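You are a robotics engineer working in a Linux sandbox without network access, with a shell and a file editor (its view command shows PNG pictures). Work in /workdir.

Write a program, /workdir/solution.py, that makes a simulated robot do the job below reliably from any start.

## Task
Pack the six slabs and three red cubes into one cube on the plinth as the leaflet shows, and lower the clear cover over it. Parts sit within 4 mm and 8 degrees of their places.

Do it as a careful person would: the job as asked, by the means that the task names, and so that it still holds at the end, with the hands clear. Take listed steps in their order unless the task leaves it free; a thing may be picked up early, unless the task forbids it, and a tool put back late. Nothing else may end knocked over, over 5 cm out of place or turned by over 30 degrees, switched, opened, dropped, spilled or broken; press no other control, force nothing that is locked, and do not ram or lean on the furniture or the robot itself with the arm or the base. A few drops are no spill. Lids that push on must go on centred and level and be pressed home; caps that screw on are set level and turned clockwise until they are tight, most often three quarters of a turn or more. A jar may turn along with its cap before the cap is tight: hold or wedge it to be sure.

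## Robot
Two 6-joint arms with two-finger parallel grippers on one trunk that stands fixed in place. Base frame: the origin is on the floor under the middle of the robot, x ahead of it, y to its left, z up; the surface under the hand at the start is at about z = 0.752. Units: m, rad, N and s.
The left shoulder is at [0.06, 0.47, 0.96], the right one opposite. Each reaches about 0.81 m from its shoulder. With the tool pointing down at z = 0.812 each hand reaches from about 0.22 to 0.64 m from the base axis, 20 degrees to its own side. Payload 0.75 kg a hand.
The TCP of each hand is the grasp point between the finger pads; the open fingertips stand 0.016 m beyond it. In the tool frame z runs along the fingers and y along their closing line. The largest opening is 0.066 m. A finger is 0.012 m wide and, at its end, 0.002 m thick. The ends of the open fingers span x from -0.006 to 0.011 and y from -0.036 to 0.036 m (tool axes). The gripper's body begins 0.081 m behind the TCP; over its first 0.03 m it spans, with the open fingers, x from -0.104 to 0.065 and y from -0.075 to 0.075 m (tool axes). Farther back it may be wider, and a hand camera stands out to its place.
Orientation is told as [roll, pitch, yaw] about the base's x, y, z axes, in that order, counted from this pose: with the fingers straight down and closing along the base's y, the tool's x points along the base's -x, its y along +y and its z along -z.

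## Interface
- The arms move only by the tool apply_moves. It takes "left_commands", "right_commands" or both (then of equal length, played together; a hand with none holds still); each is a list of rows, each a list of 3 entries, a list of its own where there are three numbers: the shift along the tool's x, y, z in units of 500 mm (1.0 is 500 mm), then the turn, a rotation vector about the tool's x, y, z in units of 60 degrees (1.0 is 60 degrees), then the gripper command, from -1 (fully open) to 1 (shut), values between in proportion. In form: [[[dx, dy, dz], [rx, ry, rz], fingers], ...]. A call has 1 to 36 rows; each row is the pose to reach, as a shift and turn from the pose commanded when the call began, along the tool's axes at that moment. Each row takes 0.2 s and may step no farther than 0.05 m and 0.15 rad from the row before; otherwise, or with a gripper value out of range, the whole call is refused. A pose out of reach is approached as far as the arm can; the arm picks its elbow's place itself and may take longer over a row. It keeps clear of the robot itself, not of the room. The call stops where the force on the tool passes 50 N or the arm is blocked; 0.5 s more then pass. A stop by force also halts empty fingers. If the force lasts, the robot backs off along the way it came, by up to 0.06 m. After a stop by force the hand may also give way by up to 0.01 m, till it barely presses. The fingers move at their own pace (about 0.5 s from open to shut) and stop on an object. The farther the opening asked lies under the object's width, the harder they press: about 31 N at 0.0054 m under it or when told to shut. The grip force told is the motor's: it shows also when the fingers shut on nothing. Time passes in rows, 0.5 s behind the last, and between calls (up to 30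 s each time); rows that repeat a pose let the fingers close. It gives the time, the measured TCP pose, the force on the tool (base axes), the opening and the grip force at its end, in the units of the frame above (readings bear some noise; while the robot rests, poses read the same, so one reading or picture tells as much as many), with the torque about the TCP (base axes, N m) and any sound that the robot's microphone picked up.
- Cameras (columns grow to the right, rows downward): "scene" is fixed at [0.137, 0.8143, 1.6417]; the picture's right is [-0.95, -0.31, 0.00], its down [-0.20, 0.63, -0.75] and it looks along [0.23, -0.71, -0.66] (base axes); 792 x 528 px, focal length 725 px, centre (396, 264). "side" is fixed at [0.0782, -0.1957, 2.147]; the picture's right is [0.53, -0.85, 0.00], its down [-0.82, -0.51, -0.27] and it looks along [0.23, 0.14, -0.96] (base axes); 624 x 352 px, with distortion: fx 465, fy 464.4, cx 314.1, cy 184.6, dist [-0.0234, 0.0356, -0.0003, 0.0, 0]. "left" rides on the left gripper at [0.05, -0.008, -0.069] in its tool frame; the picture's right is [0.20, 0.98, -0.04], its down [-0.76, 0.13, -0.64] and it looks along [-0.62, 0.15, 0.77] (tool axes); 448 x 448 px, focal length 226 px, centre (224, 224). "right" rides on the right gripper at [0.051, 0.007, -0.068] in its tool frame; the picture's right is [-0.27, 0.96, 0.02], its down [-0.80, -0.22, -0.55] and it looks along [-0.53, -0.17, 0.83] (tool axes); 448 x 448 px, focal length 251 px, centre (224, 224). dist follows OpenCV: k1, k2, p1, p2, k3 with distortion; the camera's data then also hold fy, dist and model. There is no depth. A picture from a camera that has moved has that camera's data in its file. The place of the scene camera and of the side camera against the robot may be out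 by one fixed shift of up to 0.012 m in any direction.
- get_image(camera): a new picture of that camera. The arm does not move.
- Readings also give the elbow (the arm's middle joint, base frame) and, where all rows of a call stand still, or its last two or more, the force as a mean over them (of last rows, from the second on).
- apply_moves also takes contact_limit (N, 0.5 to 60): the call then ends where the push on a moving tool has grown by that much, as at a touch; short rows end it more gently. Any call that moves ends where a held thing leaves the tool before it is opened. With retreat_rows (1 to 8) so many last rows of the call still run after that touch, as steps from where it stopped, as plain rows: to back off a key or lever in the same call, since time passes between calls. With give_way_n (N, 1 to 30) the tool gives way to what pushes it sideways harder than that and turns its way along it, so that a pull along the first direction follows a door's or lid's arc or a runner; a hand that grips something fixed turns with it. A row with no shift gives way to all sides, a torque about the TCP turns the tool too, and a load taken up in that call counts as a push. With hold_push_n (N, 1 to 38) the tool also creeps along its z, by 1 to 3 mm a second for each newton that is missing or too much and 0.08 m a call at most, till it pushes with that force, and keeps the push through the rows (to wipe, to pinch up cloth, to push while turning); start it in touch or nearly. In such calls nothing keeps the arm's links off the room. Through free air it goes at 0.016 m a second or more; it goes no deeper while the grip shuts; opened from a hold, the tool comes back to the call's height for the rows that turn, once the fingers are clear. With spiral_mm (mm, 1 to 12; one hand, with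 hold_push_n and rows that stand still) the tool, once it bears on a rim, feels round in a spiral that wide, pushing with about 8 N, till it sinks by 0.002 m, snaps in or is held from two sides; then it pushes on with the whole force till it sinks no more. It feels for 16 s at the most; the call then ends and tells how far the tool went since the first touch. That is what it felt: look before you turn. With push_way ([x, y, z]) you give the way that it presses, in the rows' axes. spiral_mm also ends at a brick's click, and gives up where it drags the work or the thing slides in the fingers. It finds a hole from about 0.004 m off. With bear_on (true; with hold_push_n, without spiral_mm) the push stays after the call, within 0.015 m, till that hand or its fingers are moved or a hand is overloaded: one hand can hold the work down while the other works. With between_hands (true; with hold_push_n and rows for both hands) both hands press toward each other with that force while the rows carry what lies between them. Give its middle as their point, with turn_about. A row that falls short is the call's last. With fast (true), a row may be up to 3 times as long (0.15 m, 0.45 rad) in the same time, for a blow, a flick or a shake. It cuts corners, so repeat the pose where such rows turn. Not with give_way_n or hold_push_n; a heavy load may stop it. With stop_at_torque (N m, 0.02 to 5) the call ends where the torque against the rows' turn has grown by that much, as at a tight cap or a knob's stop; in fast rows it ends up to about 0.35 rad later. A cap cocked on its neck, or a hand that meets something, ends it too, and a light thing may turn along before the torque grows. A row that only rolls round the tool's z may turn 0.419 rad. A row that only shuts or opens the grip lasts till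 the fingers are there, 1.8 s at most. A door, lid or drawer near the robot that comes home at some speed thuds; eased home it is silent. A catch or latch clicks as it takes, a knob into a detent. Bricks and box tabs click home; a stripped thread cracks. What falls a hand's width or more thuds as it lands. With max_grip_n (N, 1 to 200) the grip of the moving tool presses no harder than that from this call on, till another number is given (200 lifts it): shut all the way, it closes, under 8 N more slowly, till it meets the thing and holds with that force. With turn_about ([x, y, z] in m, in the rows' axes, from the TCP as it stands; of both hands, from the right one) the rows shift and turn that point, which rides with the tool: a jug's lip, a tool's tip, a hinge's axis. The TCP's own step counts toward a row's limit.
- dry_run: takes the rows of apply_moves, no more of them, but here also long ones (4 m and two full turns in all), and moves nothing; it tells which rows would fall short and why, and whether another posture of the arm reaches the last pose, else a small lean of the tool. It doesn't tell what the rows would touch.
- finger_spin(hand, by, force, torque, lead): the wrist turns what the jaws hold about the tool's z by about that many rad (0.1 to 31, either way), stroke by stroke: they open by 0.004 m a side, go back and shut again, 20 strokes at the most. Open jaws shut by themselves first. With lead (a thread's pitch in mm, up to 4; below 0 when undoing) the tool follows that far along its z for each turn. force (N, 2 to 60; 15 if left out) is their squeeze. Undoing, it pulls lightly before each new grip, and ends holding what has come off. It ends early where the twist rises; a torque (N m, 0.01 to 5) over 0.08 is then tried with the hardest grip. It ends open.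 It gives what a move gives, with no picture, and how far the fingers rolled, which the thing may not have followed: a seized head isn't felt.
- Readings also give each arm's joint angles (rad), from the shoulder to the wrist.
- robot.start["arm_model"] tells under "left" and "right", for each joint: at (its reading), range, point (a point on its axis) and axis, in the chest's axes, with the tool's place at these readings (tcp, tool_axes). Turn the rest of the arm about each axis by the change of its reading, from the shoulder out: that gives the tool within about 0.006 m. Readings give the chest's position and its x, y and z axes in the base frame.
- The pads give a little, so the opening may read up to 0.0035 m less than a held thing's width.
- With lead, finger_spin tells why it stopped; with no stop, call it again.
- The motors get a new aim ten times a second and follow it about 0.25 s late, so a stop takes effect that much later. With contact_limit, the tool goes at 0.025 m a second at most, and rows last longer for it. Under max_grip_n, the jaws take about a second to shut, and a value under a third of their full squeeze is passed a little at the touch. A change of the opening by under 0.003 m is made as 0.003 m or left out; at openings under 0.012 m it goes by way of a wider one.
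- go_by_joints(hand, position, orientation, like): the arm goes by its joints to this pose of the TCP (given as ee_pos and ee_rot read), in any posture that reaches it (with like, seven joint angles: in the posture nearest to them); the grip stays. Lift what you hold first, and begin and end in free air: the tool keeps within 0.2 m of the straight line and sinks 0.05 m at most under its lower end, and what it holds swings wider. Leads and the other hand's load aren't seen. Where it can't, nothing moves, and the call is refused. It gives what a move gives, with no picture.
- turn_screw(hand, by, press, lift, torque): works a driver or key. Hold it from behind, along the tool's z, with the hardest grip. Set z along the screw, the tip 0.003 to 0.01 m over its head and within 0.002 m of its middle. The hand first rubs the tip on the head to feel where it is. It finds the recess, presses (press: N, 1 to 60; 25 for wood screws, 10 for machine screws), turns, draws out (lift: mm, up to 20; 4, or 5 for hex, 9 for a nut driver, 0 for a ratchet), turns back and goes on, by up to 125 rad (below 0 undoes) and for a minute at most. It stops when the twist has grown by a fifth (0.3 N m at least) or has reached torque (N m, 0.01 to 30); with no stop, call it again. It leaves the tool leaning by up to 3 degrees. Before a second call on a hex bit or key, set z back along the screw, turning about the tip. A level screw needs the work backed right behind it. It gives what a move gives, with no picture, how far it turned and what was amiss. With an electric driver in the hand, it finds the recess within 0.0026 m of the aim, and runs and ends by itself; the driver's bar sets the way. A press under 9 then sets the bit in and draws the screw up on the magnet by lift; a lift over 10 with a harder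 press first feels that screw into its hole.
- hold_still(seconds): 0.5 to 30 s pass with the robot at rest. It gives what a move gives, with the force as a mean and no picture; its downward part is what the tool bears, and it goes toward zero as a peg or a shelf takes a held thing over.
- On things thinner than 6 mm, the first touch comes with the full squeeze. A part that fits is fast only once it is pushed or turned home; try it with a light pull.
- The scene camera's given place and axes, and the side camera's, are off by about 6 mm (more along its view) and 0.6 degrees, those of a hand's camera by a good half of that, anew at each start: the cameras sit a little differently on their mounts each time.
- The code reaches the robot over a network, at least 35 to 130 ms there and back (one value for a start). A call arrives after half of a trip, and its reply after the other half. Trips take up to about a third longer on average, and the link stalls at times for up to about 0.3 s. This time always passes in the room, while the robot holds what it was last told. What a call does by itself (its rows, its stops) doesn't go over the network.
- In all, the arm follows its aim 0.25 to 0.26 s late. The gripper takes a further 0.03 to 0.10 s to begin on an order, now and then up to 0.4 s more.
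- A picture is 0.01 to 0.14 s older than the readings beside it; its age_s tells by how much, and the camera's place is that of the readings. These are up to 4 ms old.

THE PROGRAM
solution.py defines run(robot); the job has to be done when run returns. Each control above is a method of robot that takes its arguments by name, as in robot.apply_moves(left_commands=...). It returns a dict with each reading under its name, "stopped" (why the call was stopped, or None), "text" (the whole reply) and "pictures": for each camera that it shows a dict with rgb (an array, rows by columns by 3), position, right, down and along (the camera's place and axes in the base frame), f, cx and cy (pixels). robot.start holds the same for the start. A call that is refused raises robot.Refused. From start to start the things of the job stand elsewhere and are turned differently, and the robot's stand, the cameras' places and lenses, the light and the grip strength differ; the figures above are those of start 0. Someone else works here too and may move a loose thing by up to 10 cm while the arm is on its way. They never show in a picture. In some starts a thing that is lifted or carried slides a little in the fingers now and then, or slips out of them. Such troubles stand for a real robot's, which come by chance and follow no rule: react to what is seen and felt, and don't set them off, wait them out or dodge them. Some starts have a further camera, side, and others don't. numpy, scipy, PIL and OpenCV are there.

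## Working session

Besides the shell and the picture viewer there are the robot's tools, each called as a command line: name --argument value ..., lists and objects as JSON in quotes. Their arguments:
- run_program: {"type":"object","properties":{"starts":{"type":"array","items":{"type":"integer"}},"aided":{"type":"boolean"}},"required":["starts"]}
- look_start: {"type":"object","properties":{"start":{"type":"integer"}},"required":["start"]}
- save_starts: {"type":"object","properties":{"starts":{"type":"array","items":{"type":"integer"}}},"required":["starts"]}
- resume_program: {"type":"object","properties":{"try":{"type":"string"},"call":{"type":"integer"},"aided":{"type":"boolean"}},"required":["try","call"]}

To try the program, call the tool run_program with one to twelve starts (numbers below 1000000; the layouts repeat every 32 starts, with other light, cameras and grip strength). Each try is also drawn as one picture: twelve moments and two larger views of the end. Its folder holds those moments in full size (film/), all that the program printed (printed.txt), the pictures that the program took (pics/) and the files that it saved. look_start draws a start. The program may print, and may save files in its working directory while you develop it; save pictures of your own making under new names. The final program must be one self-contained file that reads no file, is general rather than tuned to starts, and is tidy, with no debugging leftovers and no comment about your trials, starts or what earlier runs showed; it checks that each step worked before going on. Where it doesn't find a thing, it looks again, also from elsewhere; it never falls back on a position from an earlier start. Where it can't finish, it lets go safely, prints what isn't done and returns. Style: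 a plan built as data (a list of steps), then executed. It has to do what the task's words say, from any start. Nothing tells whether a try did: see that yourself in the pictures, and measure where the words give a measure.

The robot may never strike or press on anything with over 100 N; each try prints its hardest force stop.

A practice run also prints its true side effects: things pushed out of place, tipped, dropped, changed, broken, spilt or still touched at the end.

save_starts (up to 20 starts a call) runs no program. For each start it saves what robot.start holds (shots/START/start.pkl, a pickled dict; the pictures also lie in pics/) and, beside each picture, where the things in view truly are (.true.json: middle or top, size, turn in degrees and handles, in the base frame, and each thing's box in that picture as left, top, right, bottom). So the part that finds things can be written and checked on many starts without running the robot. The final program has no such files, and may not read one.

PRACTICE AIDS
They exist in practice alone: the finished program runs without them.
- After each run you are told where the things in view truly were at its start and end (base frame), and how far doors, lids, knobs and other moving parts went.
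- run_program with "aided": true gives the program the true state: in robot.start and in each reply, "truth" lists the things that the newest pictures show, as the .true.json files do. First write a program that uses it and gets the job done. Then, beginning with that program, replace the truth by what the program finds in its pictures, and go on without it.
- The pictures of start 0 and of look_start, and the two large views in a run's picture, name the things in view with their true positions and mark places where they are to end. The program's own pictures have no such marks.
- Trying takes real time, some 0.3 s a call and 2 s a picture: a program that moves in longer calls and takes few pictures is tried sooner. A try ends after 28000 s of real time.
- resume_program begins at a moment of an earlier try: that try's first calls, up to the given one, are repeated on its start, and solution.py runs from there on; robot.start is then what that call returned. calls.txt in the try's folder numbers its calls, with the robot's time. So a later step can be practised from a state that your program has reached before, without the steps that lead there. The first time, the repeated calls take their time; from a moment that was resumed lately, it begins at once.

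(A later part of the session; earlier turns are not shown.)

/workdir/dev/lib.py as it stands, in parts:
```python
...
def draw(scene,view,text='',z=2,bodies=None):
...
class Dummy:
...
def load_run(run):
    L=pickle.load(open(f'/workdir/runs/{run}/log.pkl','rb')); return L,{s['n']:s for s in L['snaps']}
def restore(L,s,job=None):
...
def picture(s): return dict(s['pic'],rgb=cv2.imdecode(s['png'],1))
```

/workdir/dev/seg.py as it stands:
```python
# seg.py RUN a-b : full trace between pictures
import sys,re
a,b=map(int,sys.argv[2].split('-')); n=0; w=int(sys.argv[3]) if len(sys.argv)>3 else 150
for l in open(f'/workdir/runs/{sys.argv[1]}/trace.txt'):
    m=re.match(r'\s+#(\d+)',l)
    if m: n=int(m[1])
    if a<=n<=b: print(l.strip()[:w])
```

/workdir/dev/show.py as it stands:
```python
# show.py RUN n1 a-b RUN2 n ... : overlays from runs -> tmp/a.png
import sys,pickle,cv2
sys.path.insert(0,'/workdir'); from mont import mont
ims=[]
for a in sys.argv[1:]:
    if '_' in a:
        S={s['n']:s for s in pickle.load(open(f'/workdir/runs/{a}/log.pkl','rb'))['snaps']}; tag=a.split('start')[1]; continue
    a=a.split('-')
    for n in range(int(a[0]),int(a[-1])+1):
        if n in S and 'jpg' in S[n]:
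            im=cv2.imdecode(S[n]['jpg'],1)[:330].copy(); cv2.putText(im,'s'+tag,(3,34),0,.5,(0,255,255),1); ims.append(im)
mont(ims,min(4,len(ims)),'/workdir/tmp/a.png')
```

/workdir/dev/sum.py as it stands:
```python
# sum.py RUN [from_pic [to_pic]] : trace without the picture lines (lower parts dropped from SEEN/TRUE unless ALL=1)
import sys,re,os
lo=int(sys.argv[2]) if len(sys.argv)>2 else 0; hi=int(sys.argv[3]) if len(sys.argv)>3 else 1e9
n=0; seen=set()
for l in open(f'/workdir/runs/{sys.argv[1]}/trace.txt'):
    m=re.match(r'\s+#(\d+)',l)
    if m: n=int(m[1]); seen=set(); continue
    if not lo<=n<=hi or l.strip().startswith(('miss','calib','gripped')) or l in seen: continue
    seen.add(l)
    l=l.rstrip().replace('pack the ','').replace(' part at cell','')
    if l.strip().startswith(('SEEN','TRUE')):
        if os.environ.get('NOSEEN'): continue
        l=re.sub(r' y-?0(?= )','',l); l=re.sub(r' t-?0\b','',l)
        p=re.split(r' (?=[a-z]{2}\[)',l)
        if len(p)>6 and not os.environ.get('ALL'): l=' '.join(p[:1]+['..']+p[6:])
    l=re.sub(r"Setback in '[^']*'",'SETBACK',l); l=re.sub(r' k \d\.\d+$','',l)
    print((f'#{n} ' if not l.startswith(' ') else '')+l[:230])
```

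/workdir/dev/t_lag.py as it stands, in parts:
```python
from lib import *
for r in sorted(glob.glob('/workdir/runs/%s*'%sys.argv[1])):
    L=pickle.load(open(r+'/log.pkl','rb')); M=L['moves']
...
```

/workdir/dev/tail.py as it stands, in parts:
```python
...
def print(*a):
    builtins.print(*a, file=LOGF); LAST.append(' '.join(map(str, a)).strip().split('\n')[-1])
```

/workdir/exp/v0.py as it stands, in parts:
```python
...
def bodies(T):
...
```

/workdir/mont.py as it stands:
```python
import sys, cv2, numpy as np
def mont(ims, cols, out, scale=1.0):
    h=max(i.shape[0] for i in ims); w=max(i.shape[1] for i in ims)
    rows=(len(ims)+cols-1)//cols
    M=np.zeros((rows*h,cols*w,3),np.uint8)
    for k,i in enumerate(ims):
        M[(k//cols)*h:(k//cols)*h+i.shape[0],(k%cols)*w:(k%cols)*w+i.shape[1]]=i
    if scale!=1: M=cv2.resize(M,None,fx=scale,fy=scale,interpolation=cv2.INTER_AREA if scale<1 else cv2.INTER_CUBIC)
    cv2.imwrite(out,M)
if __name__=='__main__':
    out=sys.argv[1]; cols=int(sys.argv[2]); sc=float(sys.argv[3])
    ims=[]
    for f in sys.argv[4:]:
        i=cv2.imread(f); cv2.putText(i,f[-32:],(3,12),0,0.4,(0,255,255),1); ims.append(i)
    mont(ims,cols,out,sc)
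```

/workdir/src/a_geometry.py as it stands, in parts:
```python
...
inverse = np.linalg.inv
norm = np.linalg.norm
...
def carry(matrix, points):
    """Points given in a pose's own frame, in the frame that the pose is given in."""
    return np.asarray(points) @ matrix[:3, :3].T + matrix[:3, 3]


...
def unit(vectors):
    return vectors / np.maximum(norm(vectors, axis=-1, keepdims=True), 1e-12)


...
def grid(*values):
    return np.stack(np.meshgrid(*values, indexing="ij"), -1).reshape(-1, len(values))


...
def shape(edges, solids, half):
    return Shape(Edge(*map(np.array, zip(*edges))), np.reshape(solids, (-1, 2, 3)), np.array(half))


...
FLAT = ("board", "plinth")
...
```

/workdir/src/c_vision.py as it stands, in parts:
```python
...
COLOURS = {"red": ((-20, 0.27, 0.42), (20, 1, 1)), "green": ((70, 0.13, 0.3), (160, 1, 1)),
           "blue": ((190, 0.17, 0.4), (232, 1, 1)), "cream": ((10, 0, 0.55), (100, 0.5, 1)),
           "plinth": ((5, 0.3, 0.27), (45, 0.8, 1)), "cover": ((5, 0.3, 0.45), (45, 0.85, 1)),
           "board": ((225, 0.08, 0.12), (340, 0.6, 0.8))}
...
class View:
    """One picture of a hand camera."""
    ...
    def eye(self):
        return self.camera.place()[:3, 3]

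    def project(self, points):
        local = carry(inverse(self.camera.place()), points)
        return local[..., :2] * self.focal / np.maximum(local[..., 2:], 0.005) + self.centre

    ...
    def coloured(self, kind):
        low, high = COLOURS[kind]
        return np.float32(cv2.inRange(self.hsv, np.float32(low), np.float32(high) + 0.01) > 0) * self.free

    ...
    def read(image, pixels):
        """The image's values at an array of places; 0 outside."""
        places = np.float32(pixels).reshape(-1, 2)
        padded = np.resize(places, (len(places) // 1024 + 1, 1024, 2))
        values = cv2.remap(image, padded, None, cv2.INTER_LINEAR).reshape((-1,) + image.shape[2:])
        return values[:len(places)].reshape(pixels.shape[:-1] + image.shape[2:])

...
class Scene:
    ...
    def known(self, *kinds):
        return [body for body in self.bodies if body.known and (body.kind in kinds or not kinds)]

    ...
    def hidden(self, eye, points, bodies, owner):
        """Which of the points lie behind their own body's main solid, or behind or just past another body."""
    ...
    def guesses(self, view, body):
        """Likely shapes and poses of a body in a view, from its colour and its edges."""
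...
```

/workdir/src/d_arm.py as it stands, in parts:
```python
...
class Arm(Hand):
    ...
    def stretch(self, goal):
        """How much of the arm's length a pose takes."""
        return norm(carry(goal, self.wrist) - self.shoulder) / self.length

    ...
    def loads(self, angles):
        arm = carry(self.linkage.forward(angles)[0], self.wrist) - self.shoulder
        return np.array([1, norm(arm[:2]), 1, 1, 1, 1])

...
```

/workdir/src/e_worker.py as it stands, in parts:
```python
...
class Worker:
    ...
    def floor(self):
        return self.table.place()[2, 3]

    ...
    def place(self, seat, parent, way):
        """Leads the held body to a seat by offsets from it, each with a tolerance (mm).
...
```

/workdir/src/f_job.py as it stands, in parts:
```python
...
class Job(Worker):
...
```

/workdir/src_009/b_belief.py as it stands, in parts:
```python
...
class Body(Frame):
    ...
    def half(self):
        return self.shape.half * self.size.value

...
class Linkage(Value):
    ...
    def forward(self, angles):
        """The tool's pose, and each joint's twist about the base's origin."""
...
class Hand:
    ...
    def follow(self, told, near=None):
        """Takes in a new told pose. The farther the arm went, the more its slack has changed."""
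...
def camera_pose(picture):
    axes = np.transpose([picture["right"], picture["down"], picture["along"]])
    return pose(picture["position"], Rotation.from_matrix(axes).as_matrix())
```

View /workdir/tmp/a.png

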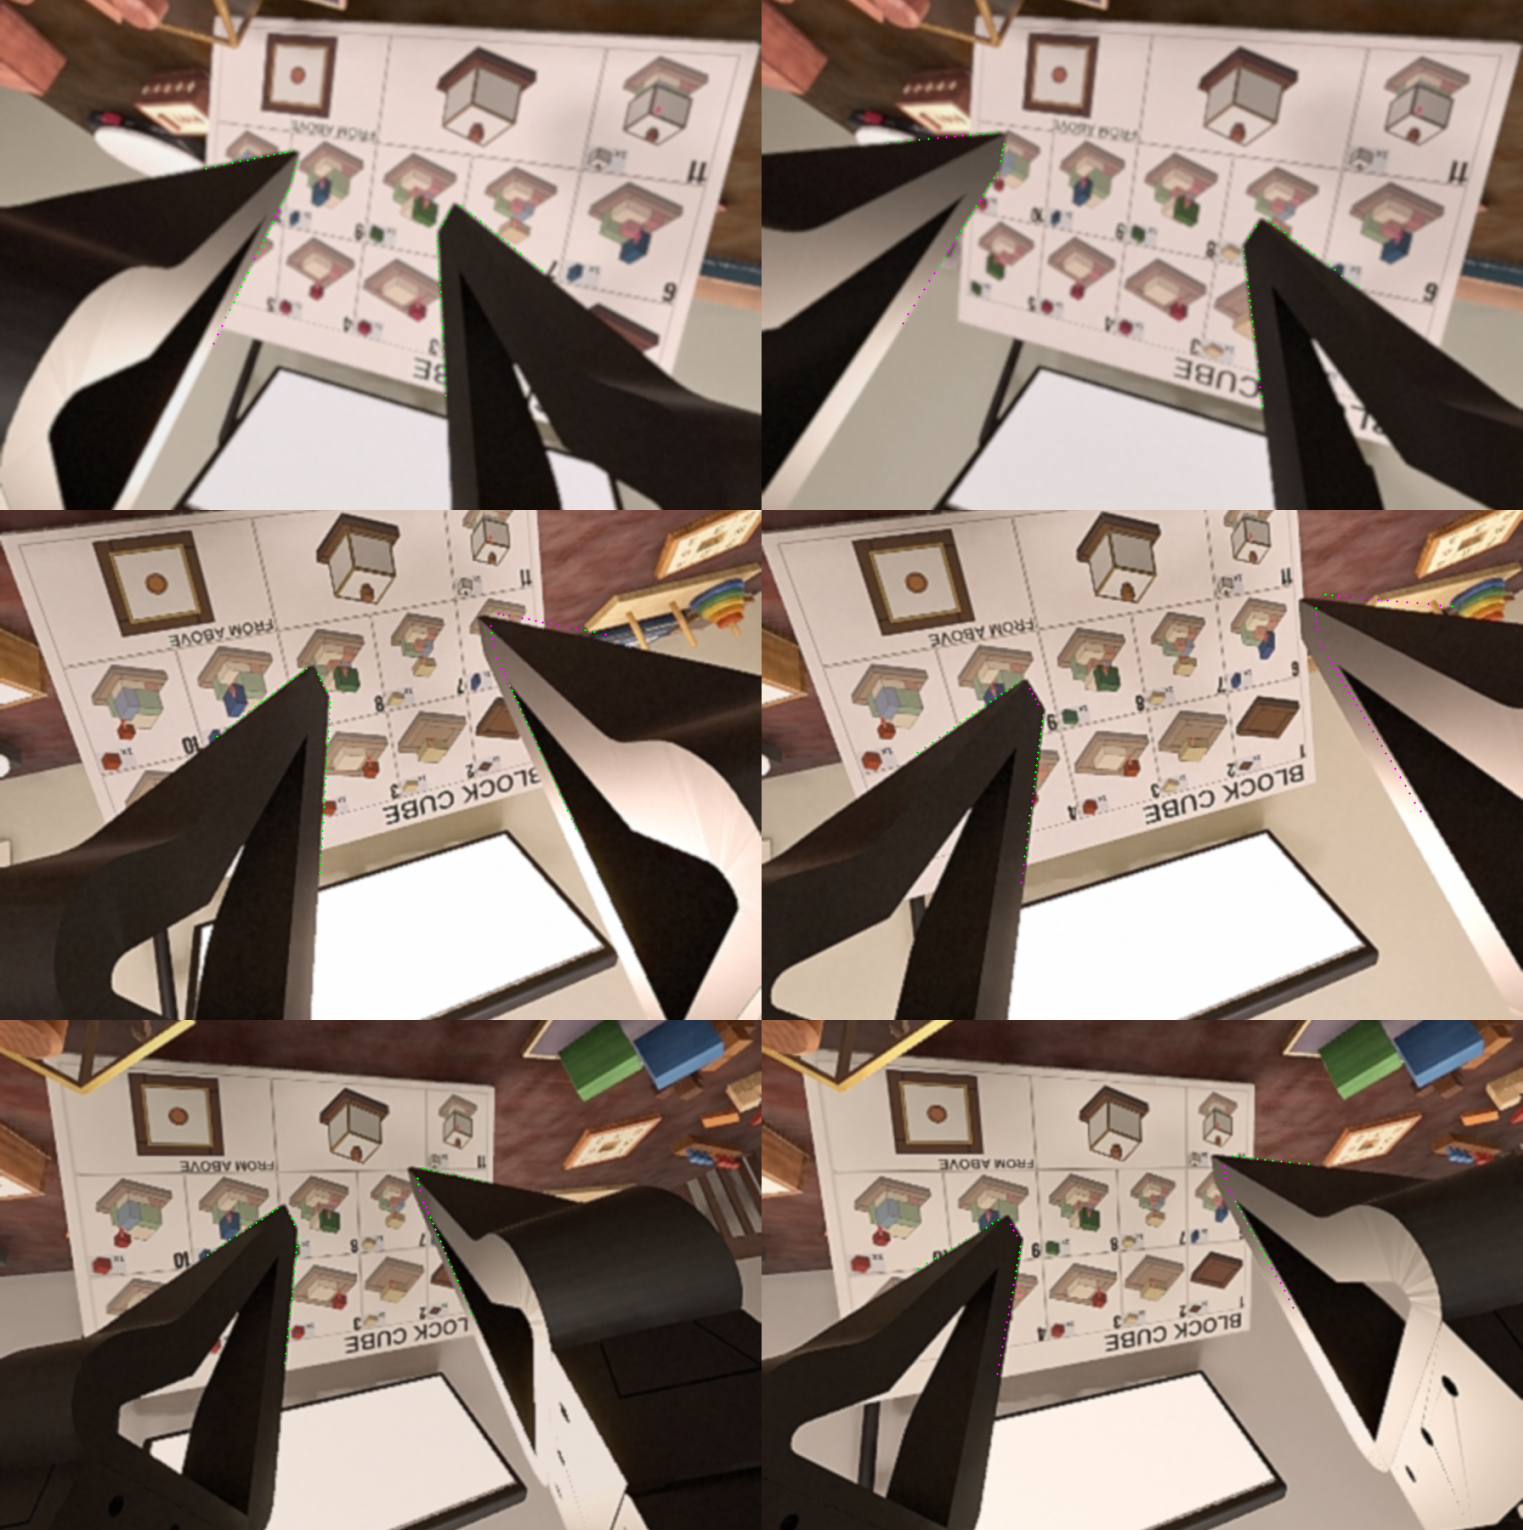

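```bash
cd /workdir/dev && cat > t_lag2.py <<'E'
from lib import *
D=[]
for r in sorted(glob.glob('/workdir/runs/%s*'%sys.argv[1])):
    L,S=load_run(r.split('/')[-1]); M=L['moves']; job=Job(Dummy(L['start'])); it=job.belief.items
    rows={}
    for m,n in zip(M,M[1:]):
        if 'q1' not in m or n['side']!=m['side'] or m['kind']!='run' or n['n']==m['n'] or m['n']+1 not in S: continue
        arm=job.arms[m['side']=='right']; s=S[m['n']+1]
        held=[it[i].kind for i,p in enumerate(s['parents']) if p==it.index(arm.tool) and getattr(it[i],'kind','fingers')!='fingers']
        q=n['q0']; res=q-m['c1']-arm.LAG[m['fw'],range(6)]*arm.loads(q)
        tool,sc=arm.linkage.forward(q); sl=sc[:3]+np.cross(sc[3:].T,tool[:3,3]).T
        rows.setdefault(held[0] if held else '-',[]).append((sl@res)[2]*1e3)
        D.append((r.split('start')[1],m['side'],held[0] if held else '-',m['n'],res,sl,m['fw'],arm.stretch(tool),m['aim']-m['q0'],q))
    print(r.split('start')[1],' '.join('%s %.1f±%.1f'%(k,np.median(v),np.std(v)) for k,v in sorted(rows.items()) if k!='plinth'))
pickle.dump(D,open('/workdir/tmp/lagD.pkl','wb'))
for d in D:
    if d[0] in('7','4') and d[2]=='cover' and d[3]<200: print(d[0],d[3],np.round(d[4]*1e3),d[6],'%.2f'%d[7],np.round(d[5]@d[4]*1e3,1),np.round(-d[5][2],2))
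E
OPENBLAS_NUM_THREADS=1 python3 t_lag2.py 010; cd ..; python3 dev/seg.py 010_start10 192-198 220; python3 dev/show.py 010_start10 195-198
```

```text
0 - -0.4±1.2 blue -0.9±1.2 cover -3.3±2.1 cream -0.5±1.5 green -1.2±1.3 red -0.1±0.6
1 - 0.2±2.2 blue -0.7±1.2 cream -0.4±1.3 green -0.6±1.3 red -0.4±1.4
10 - -0.2±1.1 blue -1.2±1.5 cream -0.5±1.2 green -0.6±1.7 red -0.4±1.4
11 - -0.4±1.6 cream 0.9±1.8 red -0.2±2.2
12 - -0.2±1.7 blue -0.1±1.3 cover -4.7±2.3 cream 0.1±2.0 green -0.7±0.9 red 0.6±0.8
3 - 0.1±1.1 blue -1.0±0.7 cover -0.2±1.8 cream 0.1±1.4 green -0.3±1.3 red 0.0±0.9
4 - -0.0±2.6 blue 0.1±1.0 cover -5.6±4.0 cream 1.4±1.7 green 0.4±1.3 red 0.5±1.0
5 - -0.1±1.0 blue -1.3±1.2 cover -0.9±2.1 cream 0.0±1.1 green -0.6±1.2 red -0.3±1.5
6 - -0.1±1.0 blue -0.8±1.1 cover -3.4±2.3 cream -1.1±1.9 green -0.6±1.0 red -0.1±0.8
7 - -0.6±1.8 blue 0.5±1.1 cover -5.0±2.9 cream -0.3±0.9 green 0.1±0.8 red 0.6±1.0
8 - 0.4±1.4 blue -0.3±0.9 cover -1.6±1.4 cream 0.2±1.2 green 0.2±1.7 red 1.1±1.1
9 - -0.1±1.4 blue -0.9±1.0 cover -2.5±1.6 cream -0.6±1.3 green -0.3±1.8 red 0.1±1.6
4 170 [-6. 18. -8. 12.  6. -7.] [1 1 0 0 1 0] 0.98 [ 1.4 -1.1 -9.4] [-0.    0.64  0.38  0.02  0.08  0.  ]
4 171 [-10.  25.  -8.  14.   2.  -7.] [1 0 1 0 0 1] 0.96 [  3.   -1.9 -13.5] [-0.    0.64  0.37  0.03  0.07  0.  ]
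4 177 [ -4.  17. -12.   0.  -0.  -8.] [0 1 1 0 0 1] 0.66 [ 2.6  0.8 -3.5] [-0.    0.31  0.15  0.03 -0.09  0.  ]
4 178 [ -6.  12.  -7.   2.  -2. -10.] [1 1 1 0 0 1] 0.65 [ 2.  -0.2 -2.9] [-0.    0.3   0.15  0.02 -0.09  0.  ]
4 179 [-4. 20. -8.  1. -4. -5.] [1 1 1 0 0 1] 0.65 [ 1.5 -0.1 -5.3] [-0.    0.3   0.14  0.02 -0.09  0.  ]
4 192 [ -8.  30. -22.   7.  17.  -8.] [1 1 0 0 1 1] 0.96 [  3.2  -1.9 -12.2] [-0.    0.63  0.38 -0.03  0.07  0.  ]
4 193 [ -8.  30. -28.  10.  17.  -6.] [1 0 1 0 0 1] 0.96 [ 3.3 -0.6 -9.7] [-0.    0.63  0.38 -0.03  0.08  0.  ]
4 197 [-3. 17.  2.  6.  1. -4.] [1 1 1 0 0 1] 0.95 [  0.2  -1.6 -11.4] [-0.    0.63  0.37 -0.02  0.07  0.  ]
7 179 [ -2.  26. -24.   3.  15.  -5.] [1 1 0 0 1 1] 0.97 [ 1.3  0.5 -8. ] [-0.    0.61  0.36 -0.03  0.06  0.  ]
7 180 [ -5.  27. -17.   5.  14.  -4.] [1 0 1 0 0 1] 0.97 [  1.5  -0.9 -11.1] [-0.    0.61  0.36 -0.03  0.06  0.  ]
7 182 [ -0.  23. -17.   6.  12. -13.] [1 0 1 0 0 0] 0.96 [-0.3  1.2 -8.5] [-0.    0.61  0.36 -0.03  0.06  0.  ]
7 192 [ -3.  10.  -9.   1.   1. -17.] [0 1 1 0 0 1] 0.64 [ 2.5  0.7 -1.3] [-0.    0.32  0.19 -0.   -0.06  0.  ]
7 193 [ -5.   9.  -5.   7.   1. -13.] [0 0 1 1 0 1] 0.62 [ 0.8  0.3 -1.9] [-0.    0.31  0.19 -0.   -0.05  0.  ]
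7 194 [ -2.  18.  -4.   4.  -5. -11.] [1 1 1 0 0 1] 0.62 [ 0.6  0.3 -5.1] [-0.    0.31  0.18 -0.   -0.05  0.  ]
#192 c490 l k13 bl6/9 gr4/9 pl1/9 cr7/9 re4/9 bo2/8
miss [1.1 -6.0 -0.4] [-0.3 0.1 0.1] held [8.1 -0.5 18.5] [-9.2 -0.6]
#193 c492 l k13 bl5/9 gr4/9 pl1/9 cr8/9 re4/9 bo2/8
miss [1.2 -2.2 2.6] [0.8 0.3 0.1] held [8.0 -0.5 18.6] [-9.0 -0.6]
#194 c494 l k13 bl5/9 gr4/9 pl1/9 cr8/9 re4/9 bo2/8
miss [1.0 -2.4 3.3] [0.8 0.5 0.4] held [7.9 -0.5 18.7] [-8.9 -0.6]
#195 c496 l k13 bl4/9 gr4/9 pl0/9 cr8/9 re4/8 bo2/8
miss [-0.1 -0.3 3.3] [1.3 0.7 0.5] held [7.9 -0.5 18.7] [-8.9 -0.6]
#196 c502 l k13 bl6/9 gr9/9 pl5/7 cr10/9 re7/5 bo1/9 bo6/9 | AGAIN plinth 0.56/0.72>0.91/5 | AGAIN red 0.78/0.59>1.00/5
#197 c504 l k13 bl6/9 gr6/9 pl3/9 co2/8 cr10/9 re9/9 bo3/9 bo5/9
#198 c506 l k13 bl8/9 gr6/9 pl3/9 cr9/9 re9/7 bo4/9 bo1/9
SEEN [325.7 25.0] cr[0.8 0.4 0.5] y-0 t1 re[0.8 -0.6 0.5] y-0 t0 re[-0.2 -0.7 0.5] y0 t0 gr[0.8 0.5 0.5] y0 t0 bl[0.7 0.3 0.3] y0 t0 cr[-0.0 1.0 0.7] y0 t0 gr[0.4 0.9 0.2] y-0 t0 bl[1.1 0.6 0.3] y-1 t0 re[1.9 0.0 -1.1] y
TRUE [333.0 25.0] cr[-1.3 0.3 0.0] y0 t0 re[-0.9 1.2 0.0] y0 t0 re[-0.7 0.7 -0.8] y0 t0 gr[0.2 0.8 -0.4] y0 t0 bl[-0.8 0.2 -0.4] y0 t0 cr[-0.8 0.4 -0.6] y0 t0 gr[-0.2 0.7 -0.2] y0 t0 bl[0.0 0.5 -0.2] y-2 t0 re[-0.6 0.2 -
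STEP pack the red part at cell (2, 2, 2) call 506 k 0.949
no grip
no grip
Setback in 'pack the red part at cell (2, 2, 2)': there is no way to take the red thing
STEP pack the red part at cell (2, 2, 2) call 506 k 0.949
no grip
no grip
Setback in 'pack the red part at cell (2, 2, 2)': there is no way to take the red thing
STEP pack the red part at cell (2, 2, 2) call 506 k 0.949
no grip
no grip
Setback in 'pack the red part at cell (2, 2, 2)': there is no way to take the red thing
STEP pack the red part at cell (2, 2, 2) call 506 k 0.949
no grip
no grip
Setback in 'pack the red part at cell (2, 2, 2)': there is no way to take the red thing
STEP pack the red part at cell (2, 2, 2) call 506 k 0.949
no grip
no grip
Setback in 'pack the red part at cell (2, 2, 2)': there is no way to take the red thing
STEP pack the red part at cell (2, 2, 2) call 506 k 0.949
Not done: pack the red part at cell (2, 2, 2); push the plinth back to where it stood; lower the cover over the cube
```

View /workdir/tmp/a.png

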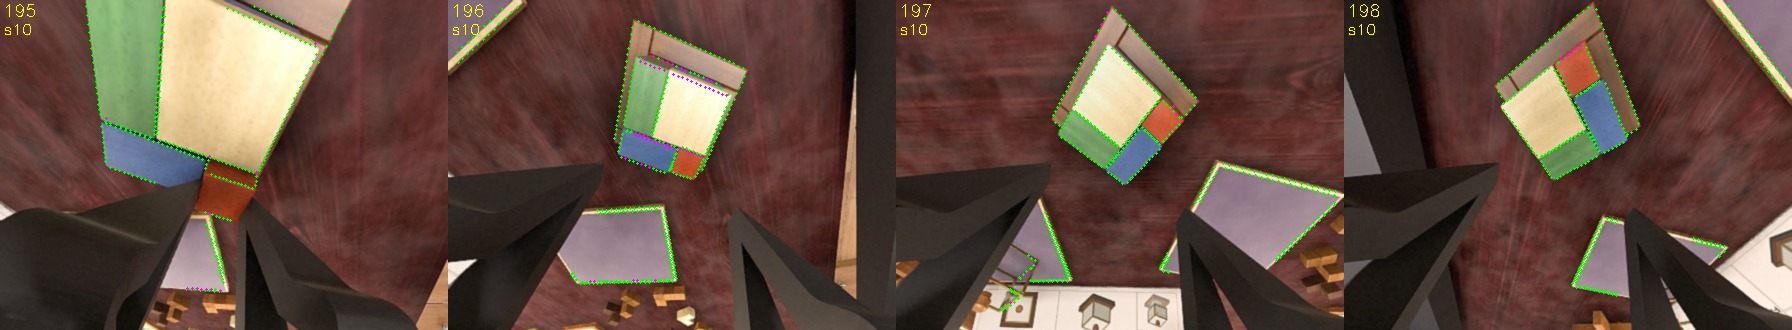

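```bash
cd /workdir && for s in 0 3 6 8 9 12; do echo == $s; NOSEEN=1 python3 dev/sum.py 010_start$s | grep -v -e "  grip" -e route -e "no grip" | sed 's/ call [0-9]*//; s/STEP //' | cut -c1-70 | tr '\n' ';' ; echo; python3 dev/sum.py 010_start$s | grep -e SEEN -e TRUE | tail -2; done
```

```text
== 0
#0 find the things of the job;#12 draw the plinth into reach;#21 cream (1, 0, 0);#25 SETBACK: the work is not where it was;#25 cream (1, 0, 0);#40 red (0, 0, 0);#57 red (1, 1, 1);#67 green (1, 2, 0);#82 blue (0, 1, 0);#102 cream (0, 1, 2);#113 green (0, 0, 1);#121 green (0, 0, 1);#144 blue (2, 0, 1);#158 red (2, 2, 2);#172 square up the cube;   shove left red [-0.2 -1.8 -0. ] [ -7.9 -63.6 -76.8] -21.88154799706;#176 push the plinth back to where it stood;   shove left plinth [79.6 -8.   0. ] [ 25.9  -3.  -96.5] -22.43448822;#180 push the plinth back to where it stood;   shove left plinth [42.  0.  0.] [ 26.   -3.3 -96.5] -22.71096980324;#184 lower the cover over the cube;#218 take the hands clear;#218 The cube is packed and covered.;
  SEEN [455.1 -13.4] .. cr[-0.6 -0.6 0.8] gr[0.3 -0.1 0.3] bl[-0.3 -0.8 0.5] re[-1.2 -1.5 0.6] co[-1.1 -1.1 0.3]
  TRUE [460.0 -11.0] .. cr[-1.4 -1.1 0.5] gr[-0.2 -1.4 0.7] bl[-1.4 -1.6 0.7] re[-1.4 -2.1 0.5] co[-1.7 -2.3 -0.0]
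== 3
#0 find the things of the job;#24 draw the plinth into reach;#33 cream (1, 0, 0);#45 red (0, 0, 0);#63 red (1, 1, 1);#74 green (1, 2, 0);#88 blue (0, 1, 0);#105 cream (0, 1, 2);#120 green (0, 0, 1);#128 green (0, 0, 1);#144 blue (2, 0, 1);#159 red (2, 2, 2);#171 square up the cube;#171 push the plinth back to where it stood;   shove left plinth [ 54. -54.   0.] [ 15.2  -7.9 -98.5] -22.65959728;#175 lower the cover over the cube;#187 SETBACK: the cover caught on something;#187 lower the cover over the cube;#227 take the hands clear;#227 The cube is packed and covered.;
  SEEN [386.4 -37.5] .. cr[-0.9 1.0 1.3] gr[-0.7 0.1 0.6] bl[-0.4 1.2 0.6] re[-1.6 0.8 1.4] t1 co[-0.6 1.8 0.9]
  TRUE [388.0 -36.0] .. cr[-1.4 0.1 -0.1] y1 gr[-0.4 -0.2 -0.6] bl[-0.8 -0.1 -0.6] re[-1.7 0.1 -0.1] co[-1.0 0.3 -0.5] y-1
== 6
#0 find the things of the job;#12 draw the plinth into reach;#21 draw the plinth into reach;#30 cream (1, 0, 0);#41 red (0, 0, 0);#53 red (1, 1, 1);#67 green (1, 2, 0);#82 blue (0, 1, 0);#100 cream (0, 1, 2);#101 SETBACK: the cream thing is no longer where it was;#101 cream (0, 1, 2);#117 green (0, 0, 1);#131 blue (2, 0, 1);#147 red (2, 2, 2);#161 push the plinth back to where it stood;   shove left plinth [74.6 29.   0. ] [ 14.7   8.4 -98.5] -23.37073425;#166 push the plinth back to where it stood;   shove left plinth [42. 18.  0.] [ 29.9  16.8 -93.9] -23.66431432664;#171 lower the cover over the cube;#183 SETBACK: the cover caught on something;#183 lower the cover over the cube;#219 take the hands clear;#219 The cube is packed and covered.;
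  SEEN [431.6 52.3] .. cr[-1.2 -0.9 1.0] gr[-0.4 0.1 -0.1] bl[-1.1 -0.3 0.8] re[-0.4 -0.6 0.1] co[-1.9 -1.8 -0.0]
  TRUE [429.0 46.0] .. cr[0.1 0.6 -0.2] y1 gr[0.1 0.1 -0.8] y1 bl[-0.4 1.0 -0.8] y1 re[-0.1 0.5 -0.2]
== 8
#0 find the things of the job;#78 draw the plinth into reach;#89 cream (1, 0, 0);#102 red (0, 0, 0);#115 red (1, 1, 1);#130 green (1, 2, 0);#139 green (1, 2, 0);#151 blue (0, 1, 0);#167 cream (0, 1, 2);#178 green (0, 0, 1);#187 green (0, 0, 1);#204 blue (2, 0, 1);#220 red (2, 2, 2);#232 square up the cube;   shove left red [-0.1 -1.8 -0. ] [ -2.2 -49.9 -86.7] -22.04000679320;#236 push the plinth back to where it stood;   shove left plinth [ 79.2 -10.9   0. ] [ 25.6  -0.9 -96.7] -22.53840;#240 push the plinth back to where it stood;   shove left plinth [ 78.6 -14.7   0. ] [ 49.9  -1.5 -86.6] -22.43559;#244 push the plinth back to where it stood;   shove left plinth [ 24. -12.   0.] [ 23.3 -24.9 -94. ] -22.45792229;#248 lower the cover over the cube;#258 SETBACK: the cover caught on something;#258 lower the cover over the cube;#288 take the hands clear;#288 The cube is packed and covered.;
  SEEN [512.9 -17.0] .. cr[-0.2 -0.2 0.8] gr[-0.5 -0.3 0.1] y1 bl[-0.2 -0.1 0.4] re[0.6 -0.8 0.6] co[0.6 -0.3 -0.0]
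  TRUE [510.0 -28.0] .. cr[-0.8 1.1 0.3] gr[-1.4 0.2 0.4] bl[-1.3 0.5 0.4] re[0.3 0.5 0.3]
== 9
#0 find the things of the job;#12 draw the plinth into reach;#21 cream (1, 0, 0);#34 red (0, 0, 0);#50 SETBACK: the work is not where it was;#50 red (0, 0, 0);#75 red (1, 1, 1);#86 green (1, 2, 0);#99 blue (0, 1, 0);#111 cream (0, 1, 2);#124 green (0, 0, 1);#142 blue (2, 0, 1);#155 red (2, 2, 2);#170 push the plinth back to where it stood;   shove left plinth [ 75.2 -27.3   0. ] [ 20.7 -15.8 -96.5] -22.86243;#174 push the plinth back to where it stood;   shove left plinth [ 60. -12.   0.] [ 27.7 -20.4 -93.9] -21.89759903;#178 lower the cover over the cube;#192 SETBACK: the cover caught on something;#192 lower the cover over the cube;#213 SETBACK: the cover caught on something;#213 lower the cover over the cube;#249 take the hands clear;#249 The cube is packed and covered.;
  SEEN [475.4 -37.2] .. cr[-0.2 -0.3 0.7] gr[-0.5 -0.3 0.5] y1 bl[0.0 -0.7 0.4] re[-0.0 -1.1 0.1] co[-0.4 -0.3 0.8]
  TRUE [474.0 -36.0] .. cr[-0.9 -1.2 -0.3] gr[-0.9 -1.2 0.2] bl[0.2 -0.7 0.2] re[-0.8 -0.6 -0.3] y1 co[-0.2 -1.0 -0.1]
== 12
#0 find the things of the job;#12 draw the plinth into reach;#21 cream (1, 0, 0);#37 red (0, 0, 0);#54 red (1, 1, 1);#67 green (1, 2, 0);#86 blue (0, 1, 0);   stopped stopped in row 6 (left hand): the held thing left the tool;;#89 SETBACK: the left arm was stopped: stopped in row 6 (left hand): t;#89 blue (0, 1, 0);#113 cream (0, 1, 2);#123 green (0, 0, 1);#137 blue (2, 0, 1);#153 red (2, 2, 2);#168 square up the cube;   shove left green [2.3 0.1 0. ] [ 64.2   3.  -76.6] -21.141473497709;#173 push the plinth back to where it stood;   shove left plinth [ 48. -24.   0.] [ 19.  -17.6 -96.6] -22.91422545;#177 lower the cover over the cube;#196 SETBACK: the cover caught on something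;#196 lower the cover over the cube;#236 take the hands clear;#236 The cube is packed and covered.;
  SEEN [389.8 -26.7] .. cr[-0.1 -0.1 0.8] gr[0.5 0.5 0.3] bl[-0.2 0.1 0.7] re[-0.8 -0.4 0.3] co[1.2 1.0 -0.1]
  TRUE [385.0 -24.0] .. cr[-0.5 -1.2 -0.4] y1 gr[0.9 -1.1 -0.0] y1 bl[0.1 -1.0 -0.0] y1 re[-0.3 -1.1 -0.4] y1 co[1.0 -0.0 -0.3] y1
```

```bash
cd /workdir && python3 dev/seg.py 010_start8 1-16 170; python3 dev/seg.py 010_start9 44-51 130; python3 dev/seg.py 010_start12 87-92 130; python3 dev/show.py 010_start8 7 9 13 14 010_start9 47-48 010_start12 88-89
```

```text
#1 c9 l k2 F:blu10/99/5 | P1.0,0.09,5 | F:blu10/99/7 | P1.0,0.11,6 | F:blu10/99/4 | P1.0,0.10,5 | P1.0,0.10,9 | P1.0,0.11,9
#2 c11 l k4 bl10/9 | F:gre10/97/8 | P1.0,0.19,9 | F:gre10/93/7 | P1.0,0.25,9 | F:gre10/95/7 | F:gre10/96/7 | F:gre10/89/6 | F:red10/95/6 | P0.0,0.19,7 | F:red10/99/7 | P0
#3 c14 l k4 bl9/8 gr5/9 | F:cre10/83/7
#4 c16 l k4 bl10/9 gr10/9 | F:cre10/80/6 | F:cre10/85/7 | F:boa5/89/6
#5 c18 l k6 bl10/9 bl8/9 gr10/9 | F:red8/99/6 | P1.0,0.38,9 | P1.0,0.38,10 | F:red10/99/7 | P0.9,0.15,10 | F:red10/95/7 | P0.9,0.15,11 | P1.0,0.39,10
#6 c20 l k8 bl2/9 bl9/9 gr10/9 re10/9 re10/9 | F:pli8/93/8 | P0.8,1.19,0 | F:cre6/99/4 | F:red10/99/7 | P1.0,0.17,9 | F:boa5/92/6
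calibrate right 0.77 [-2.3 1.9 4.6 -1.6 0.5 0.2]
calibrate right 0.52 [-2.1 2.1 4.1 -1.8 0.3 3.4]
#7 c28 r k10 gr8/9 pl8/9 | F:cre10/99/4 | P1.0,0.11,15 | F:cre10/97/7 | P1.0,0.17,12 | F:cre10/76/5
#8 c30 r k10 bl10/9 gr10/9 gr10/9 pl9/9 cr10/9 re5/9
#9 c33 r k11 cr6/9 | F:cov9/98/14 | P1.0,0.31,10
#10 c35 r k11 co9/9 cr10/9 cr10/9
#11 c37 r k11 gr10/9 gr5/9 pl10/9 co7/8 cr10/9 | F:boa5/97/8 | P0.2,1.82,-0
#12 c39 r k11 gr10/9 pl10/9 co3/8 cr10/9 re10/9 | AGAIN red 0.00/0.00>0.00/0
#13 c42 l k11 bl10/9 bl4/9 gr3/9 gr10/9 re10/9 re10/9 re10/9
#14 c44 l k11 bl8/9 bl8/9 gr10/9 gr6/9 pl9/8 co5/4 cr10/9 re4/9 re10/9 re10/9 | bl8/9 bl8/9 gr10/9 gr6/9 pl9/8 cr10/9 re4/9 re10/9 re10/9
#15 c47 r k11 pl4/9 co8/9 cr4/9 cr10/9 | F:boa5/84/6
#16 c49 r k11 co8/9 cr10/9 cr10/9 | F:boa5/93/7 | F:boa5/82/6
#44 c122 l k13 pl3/9 cr8/9 re1/9
miss [2.4 -1.3 2.0] [0.2 -3.5 0.1] held [3.3 -0.3 12.1] [4.2 -0.5]
#45 c124 l k13 pl3/9 cr8/9 re1/9
miss [2.7 -0.9 2.5] [0.4 -4.5 0.2] held [3.2 -0.3 11.3] [5.4 -0.5]
#46 c126 l k13 pl3/9 cr8/9 re1/9
miss [2.7 0.4 2.2] [1.2 -4.8 0.5] held [3.3 -0.3 11.0] [5.9 -0.6]
#47 c128 l k13 pl3/9 cr8/9 re1/9
miss [2.7 0.0 2.1] [1.1 -4.8 0.7] held [3.3 -0.3 10.9] [6.1 -0.6]
#48 c130 l k13 pl3/9 cr9/9 re1/2 | pl3/9 cr9/9 | AGAIN red 0.17/0.00>1.00/2
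#49 c131 l k13 pl3/9 cr9/9 re1/2 | pl3/9 cr9/9 | AGAIN red 0.17/0.00>1.00/2
#50 c132 l k13 pl3/9 cr9/9 re1/2 | pl3/9 cr9/9 | AGAIN red 0.17/0.00>1.00/2
Setback in 'pack the red part at cell (0, 0, 0)': the work is not where it was
STEP pack the red part at cell (0, 0, 0) call 132 k 0.962
#51 c135 l k13 pl1/9 re3/8 | AGAIN red 0.38/0.84>1.00/4
#87 c230 l k13 bl10/9 bl10/9 gr8/9 re8/9 bo4/7
#88 c233 l k13 bl10/9 bl10/9 gr5/9 re4/9 bo3/6
miss [0.4 -0.2 -0.4] [-0.0 -0.4 0.1]
#89 c235 l k13 bl10/9 bl9/9 gr3/9 re3/9 bo2/7
miss [0.9 0.0 0.6] [-0.2 -0.3 -0.0]
gripped [45.1 44.1]
stopped stopped in row 6 (left hand): the held thing left the tool; the commanded pose is now the measured one
Setback in 'pack the blue part at cell (0, 1, 0)': the left arm was stopped: stopped in row 6 (left hand): the held thing left the
STEP pack the blue part at cell (0, 1, 0) call 238 k 0.948
#90 c242 l k13 gr6/9 pl4/9 cr7/9 re10/9 re10/9 bo3/9
#91 c244 l k13 bl7/9 bl10/3 gr8/9 gr8/9 pl5/9 cr7/9 re10/9 re9/9 bo4/9 bo1/9 | bl7/9 gr8/9 gr8/9 pl5/9 cr7/9 re10/9 re9/9 bo4/9 bo
#92 c246 l k13 gr10/9 pl6/9 co9/8 cr5/9 re10/9 re8/9 bo3/9 bo4/9
SEEN [337.6 5.6] cr[-0.2 -1.2 0.6] y-0 t0 re[-0.8 -0.2 0.6] y-0 t0 re[0.4 -0.4 0.1] y-1 t0 gr[0.3 -0.6 0.5] y-0 t0
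TRUE [333.0 7.0] cr[0.2 -1.0 0.0] y0 t0 re[-0.1 -0.5 0.0] y0 t0 re[-0.0 -1.0 -0.7] y0 t0 gr[0.4 -1.1 -0.3] y0 t0
```

View /workdir/tmp/a.png

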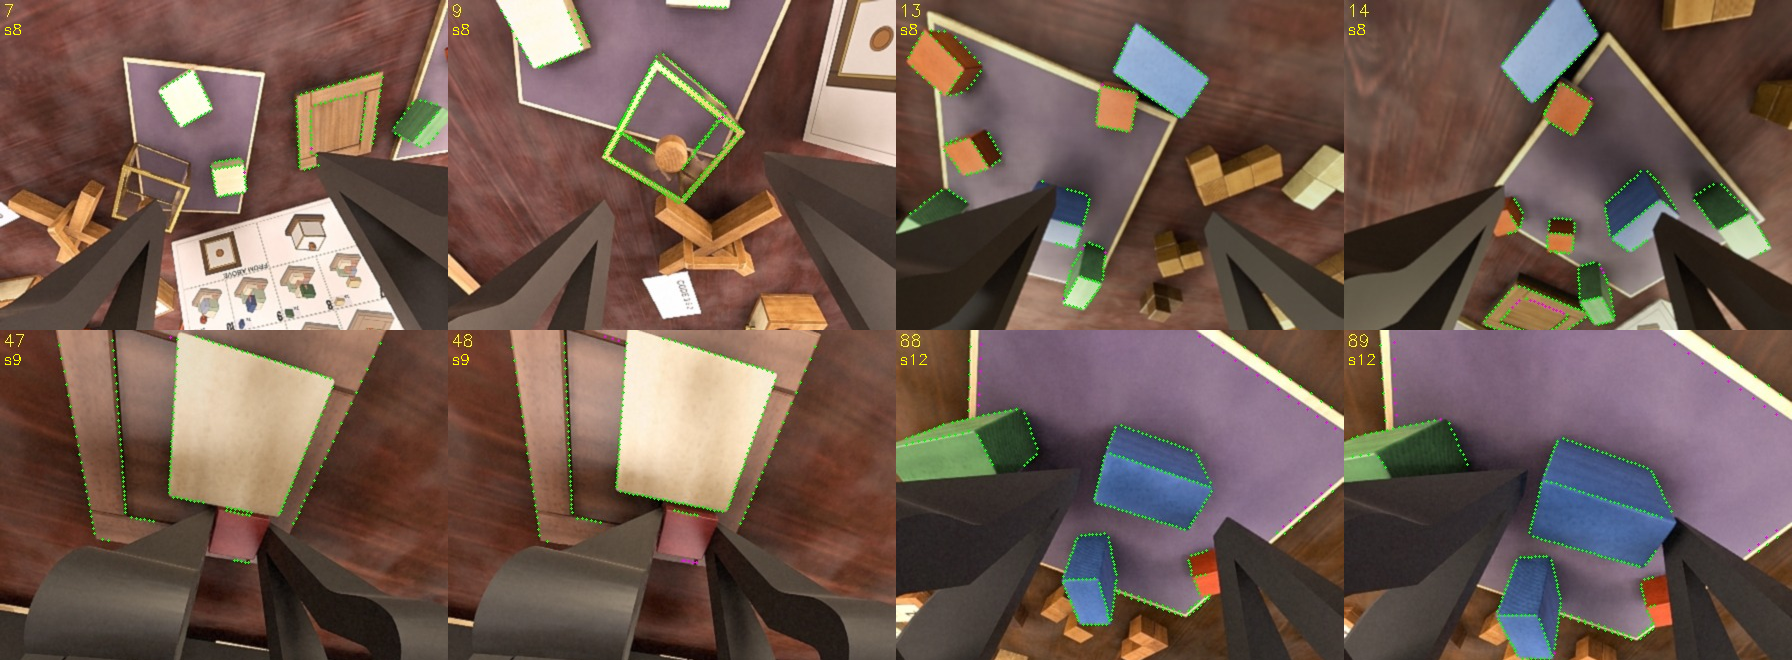

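```bash
cd /workdir/dev && cat > t_board.py <<'E'
from lib import *
for r in sorted(glob.glob('/workdir/runs/010*')):
    L,S=load_run(r.split('/')[-1]); job=restore(L,S[100]); B=job.scene.known('board')
    first=[n for n in S if all(k for k,f in S[n]['bodies'])][:1]
    print(r.split('start')[1],len(B),job.scene.bodies[-1].half()*2e3,'k %.3f'%job.scene.size.value[0],first)
L,S=load_run('010_start8'); ims=[]
for n in (7,1,5):
    job=restore(L,S[n+1]); job.arm=job.arms[S[n]['arm']=='right']; p=picture(S[n]); job.arm.follow(camera_pose(p)@inverse(job.arm.bracket)); v=View(p,job.arm)
    b=job.scene.bodies[-2]; im=draw(job.scene,v,'',1)
    for i,(f,pl) in enumerate(job.scene.guesses(v,b)):
        c=v.project(carry(pl,np.array([(1,1,1),(1,-1,1),(-1,-1,1),(-1,1,1)])*b.half())); cv2.polylines(im,[np.int32(c)],True,(255,255,0) if i else (0,0,255))
    ims+=[im,cv2.cvtColor(np.uint8(v.coloured('board')*255),cv2.COLOR_GRAY2BGR)]
mont(ims[::2]+ims[1::2],3,'/workdir/tmp/a.png',.8)
E
OPENBLAS_NUM_THREADS=1 python3 t_board.py
```

```text
0 2 [174.043 206.816  10.8  ] k 1.025 [8]
1 2 [187.473 174.782  10.8  ] k 0.968 [10]
10 2 [175.561 206.664  10.8  ] k 0.951 [32]
11 2 [166.556 191.09   10.8  ] k 0.967 [9]
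12 2 [175.279 204.176  10.8  ] k 0.948 [8]
3 2 [172.127 199.466  10.8  ] k 1.049 [23]
4 2 [162.043 206.79   10.8  ] k 0.975 [12]
5 2 [175.243 206.207  10.8  ] k 0.945 [11]
6 2 [174.634 202.122  10.8  ] k 1.034 [9]
7 2 [175.481 206.527  10.8  ] k 1.075 [8]
8 1 [159.801 205.546  10.8  ] k 0.923 [254]
9 2 [171.646 206.351  10.8  ] k 0.961 [10]
```

View /workdir/tmp/a.png

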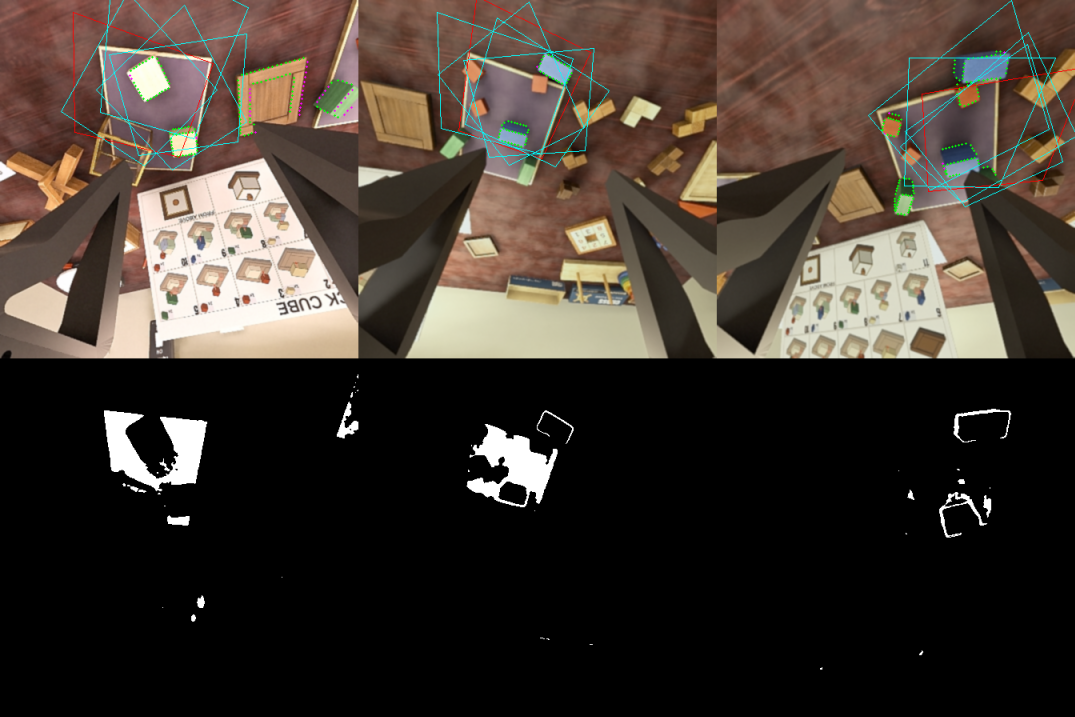

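```bash
cd /workdir/dev && cat > t_col.py <<'E'
from lib import *
out={}
for r in sorted(glob.glob('/workdir/runs/%s*'%sys.argv[1])):
    L,S=load_run(r.split('/')[-1]); job=None; st=r.split('start')[1]
    for n in [n for n in S if n+1 in S and (n<30 or n%6==0)]:
        job=restore(L,S[n+1],job); 
        if S[n+1]['parents']!=S[n]['parents'] or job.held: continue
        job.arm=job.arms[S[n]['arm']=='right']; p=picture(S[n]); job.arm.linkage.angles=S[n]['arms'][S[n]['arm']=='right'][0]; job.arm.follow(camera_pose(p)@inverse(job.arm.bracket)); v=View(p,job.arm)
        for b in job.scene.known():
            d=v.eye()-b.place()[:3,3]
            if not .15<norm(d)<.35 or unit(d)[2]<.55: continue
            middle, half = b.shape.solids[0] * (0.7, 0.7, 1) if b.kind == "cover" else (0, b.shape.half)
            P=carry(b.place(),(grid(*[np.linspace(-0.65, 0.65, 7)] * 2, (1,)) * half + middle) * b.size.value)
            px=v.project(P); ok=(v.read(v.free,px)>.99)&~job.scene.hidden(v.eye(),P+.004*Z,[b],np.zeros(len(P)))
            if ok.mean()<(.9 if b.kind not in FLAT else .4): continue
            out.setdefault(b.kind,[]).append((st,n,*np.median(v.read(v.hsv,px[ok]),0),v.read(v.coloured(b.kind),px[ok]).mean()))
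        P=grid(np.linspace(.2,.26,4),np.linspace(-.4,.4,30),(job.floor(),)); px=v.project(P); ok=(v.read(v.free,px)>.99)&(norm(P-v.eye(),axis=1)<.35)
        if ok.sum()>15: out.setdefault('table',[]).append((st,n,*np.median(v.read(v.hsv,px[ok]),0),1))
for k,R in out.items():
    A=np.array([r[2:] for r in R]); q=np.percentile(A,[0,1,50,99,100],axis=0)
    bad=[r for r in R if r[-1]<.8]
    print(k,len(R),COLOURS.get(k),'\n   h',q[:,0].round(),'s',q[:,1].round(2),'v',q[:,2].round(2),'bad',len(bad),[(b[0],b[1],round(b[2]),round(float(b[3]),2),round(float(b[4]),2)) for b in bad[::len(bad)//5+1]])
E
OPENBLAS_NUM_THREADS=1 python3 t_col.py 010
```

```text
blue 163 ((190, 0.17, 0.4), (232, 1, 1)) 
   h [181. 203. 214. 226. 229.] s [0.11 0.16 0.46 0.56 0.57] v [0.45 0.46 0.74 1.   1.  ] bad 5 [('11', 4, 219, 0.18, 0.75), ('3', 4, 181, 0.11, 1.0), ('9', 4, 210, 0.18, 0.77)]
red 334 ((-20, 0.27, 0.42), (20, 1, 1)) 
   h [-7. -7. 10. 21. 22.] s [0.36 0.41 0.69 0.86 0.86] v [0.52 0.6  0.84 1.   1.  ] bad 18 [('10', 12, 21, 0.83, 0.83), ('10', 126, 20, 0.86, 0.52), ('8', 14, 21, 0.79, 0.79), ('8', 72, 20, 0.74, 0.83), ('8', 204, 20, 0.79, 0.84)]
board 160 ((225, 0.08, 0.12), (340, 0.6, 0.8)) 
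   h [-16.  -8. 305. 331. 335.] s [0.07 0.08 0.19 0.28 0.29] v [0.18 0.2  0.36 0.57 0.58] bad 24 [('0', 66, 259, 0.1, 0.55), ('11', 17, 316, 0.22, 0.36), ('3', 12, 329, 0.23, 0.37), ('4', 36, 317, 0.17, 0.18), ('8', 36, 333, 0.27, 0.4)]
green 157 ((70, 0.13, 0.3), (160, 1, 1)) 
   h [ 76.  80. 103. 120. 122.] s [0.15 0.23 0.41 0.51 0.52] v [0.43 0.44 0.67 0.93 0.94] bad 0 []
plinth 152 ((5, 0.3, 0.27), (45, 0.8, 1)) 
   h [ 8.  9. 24. 40. 40.] s [0.29 0.33 0.52 0.64 0.64] v [0.27 0.28 0.48 0.69 0.73] bad 26 [('0', 66, 28, 0.45, 0.37), ('4', 66, 25, 0.51, 0.27), ('6', 21, 22, 0.44, 0.37), ('6', 66, 18, 0.29, 0.38), ('9', 20, 22, 0.43, 0.34)]
cover 70 ((5, 0.3, 0.45), (45, 0.85, 1)) 
   h [11. 15. 24. 39. 40.] s [0.24 0.26 0.61 0.76 0.77] v [0.41 0.43 0.67 0.9  0.97] bad 8 [('12', 180, 25, 0.69, 0.45), ('4', 13, 21, 0.62, 0.46), ('6', 192, 29, 0.28, 0.68), ('9', 180, 22, 0.45, 0.49)]
cream 220 ((10, 0, 0.55), (100, 0.5, 1)) 
   h [13. 28. 47. 75. 78.] s [0.05 0.07 0.25 0.44 0.47] v [0.13 0.68 0.94 1.   1.  ] bad 1 [('6', 102, 13, 0.47, 0.13)]
table 111 None 
   h [ 2.  3. 18. 33. 33.] s [0.37 0.38 0.56 0.73 0.73] v [0.1  0.15 0.26 0.34 0.34] bad 0 []
```

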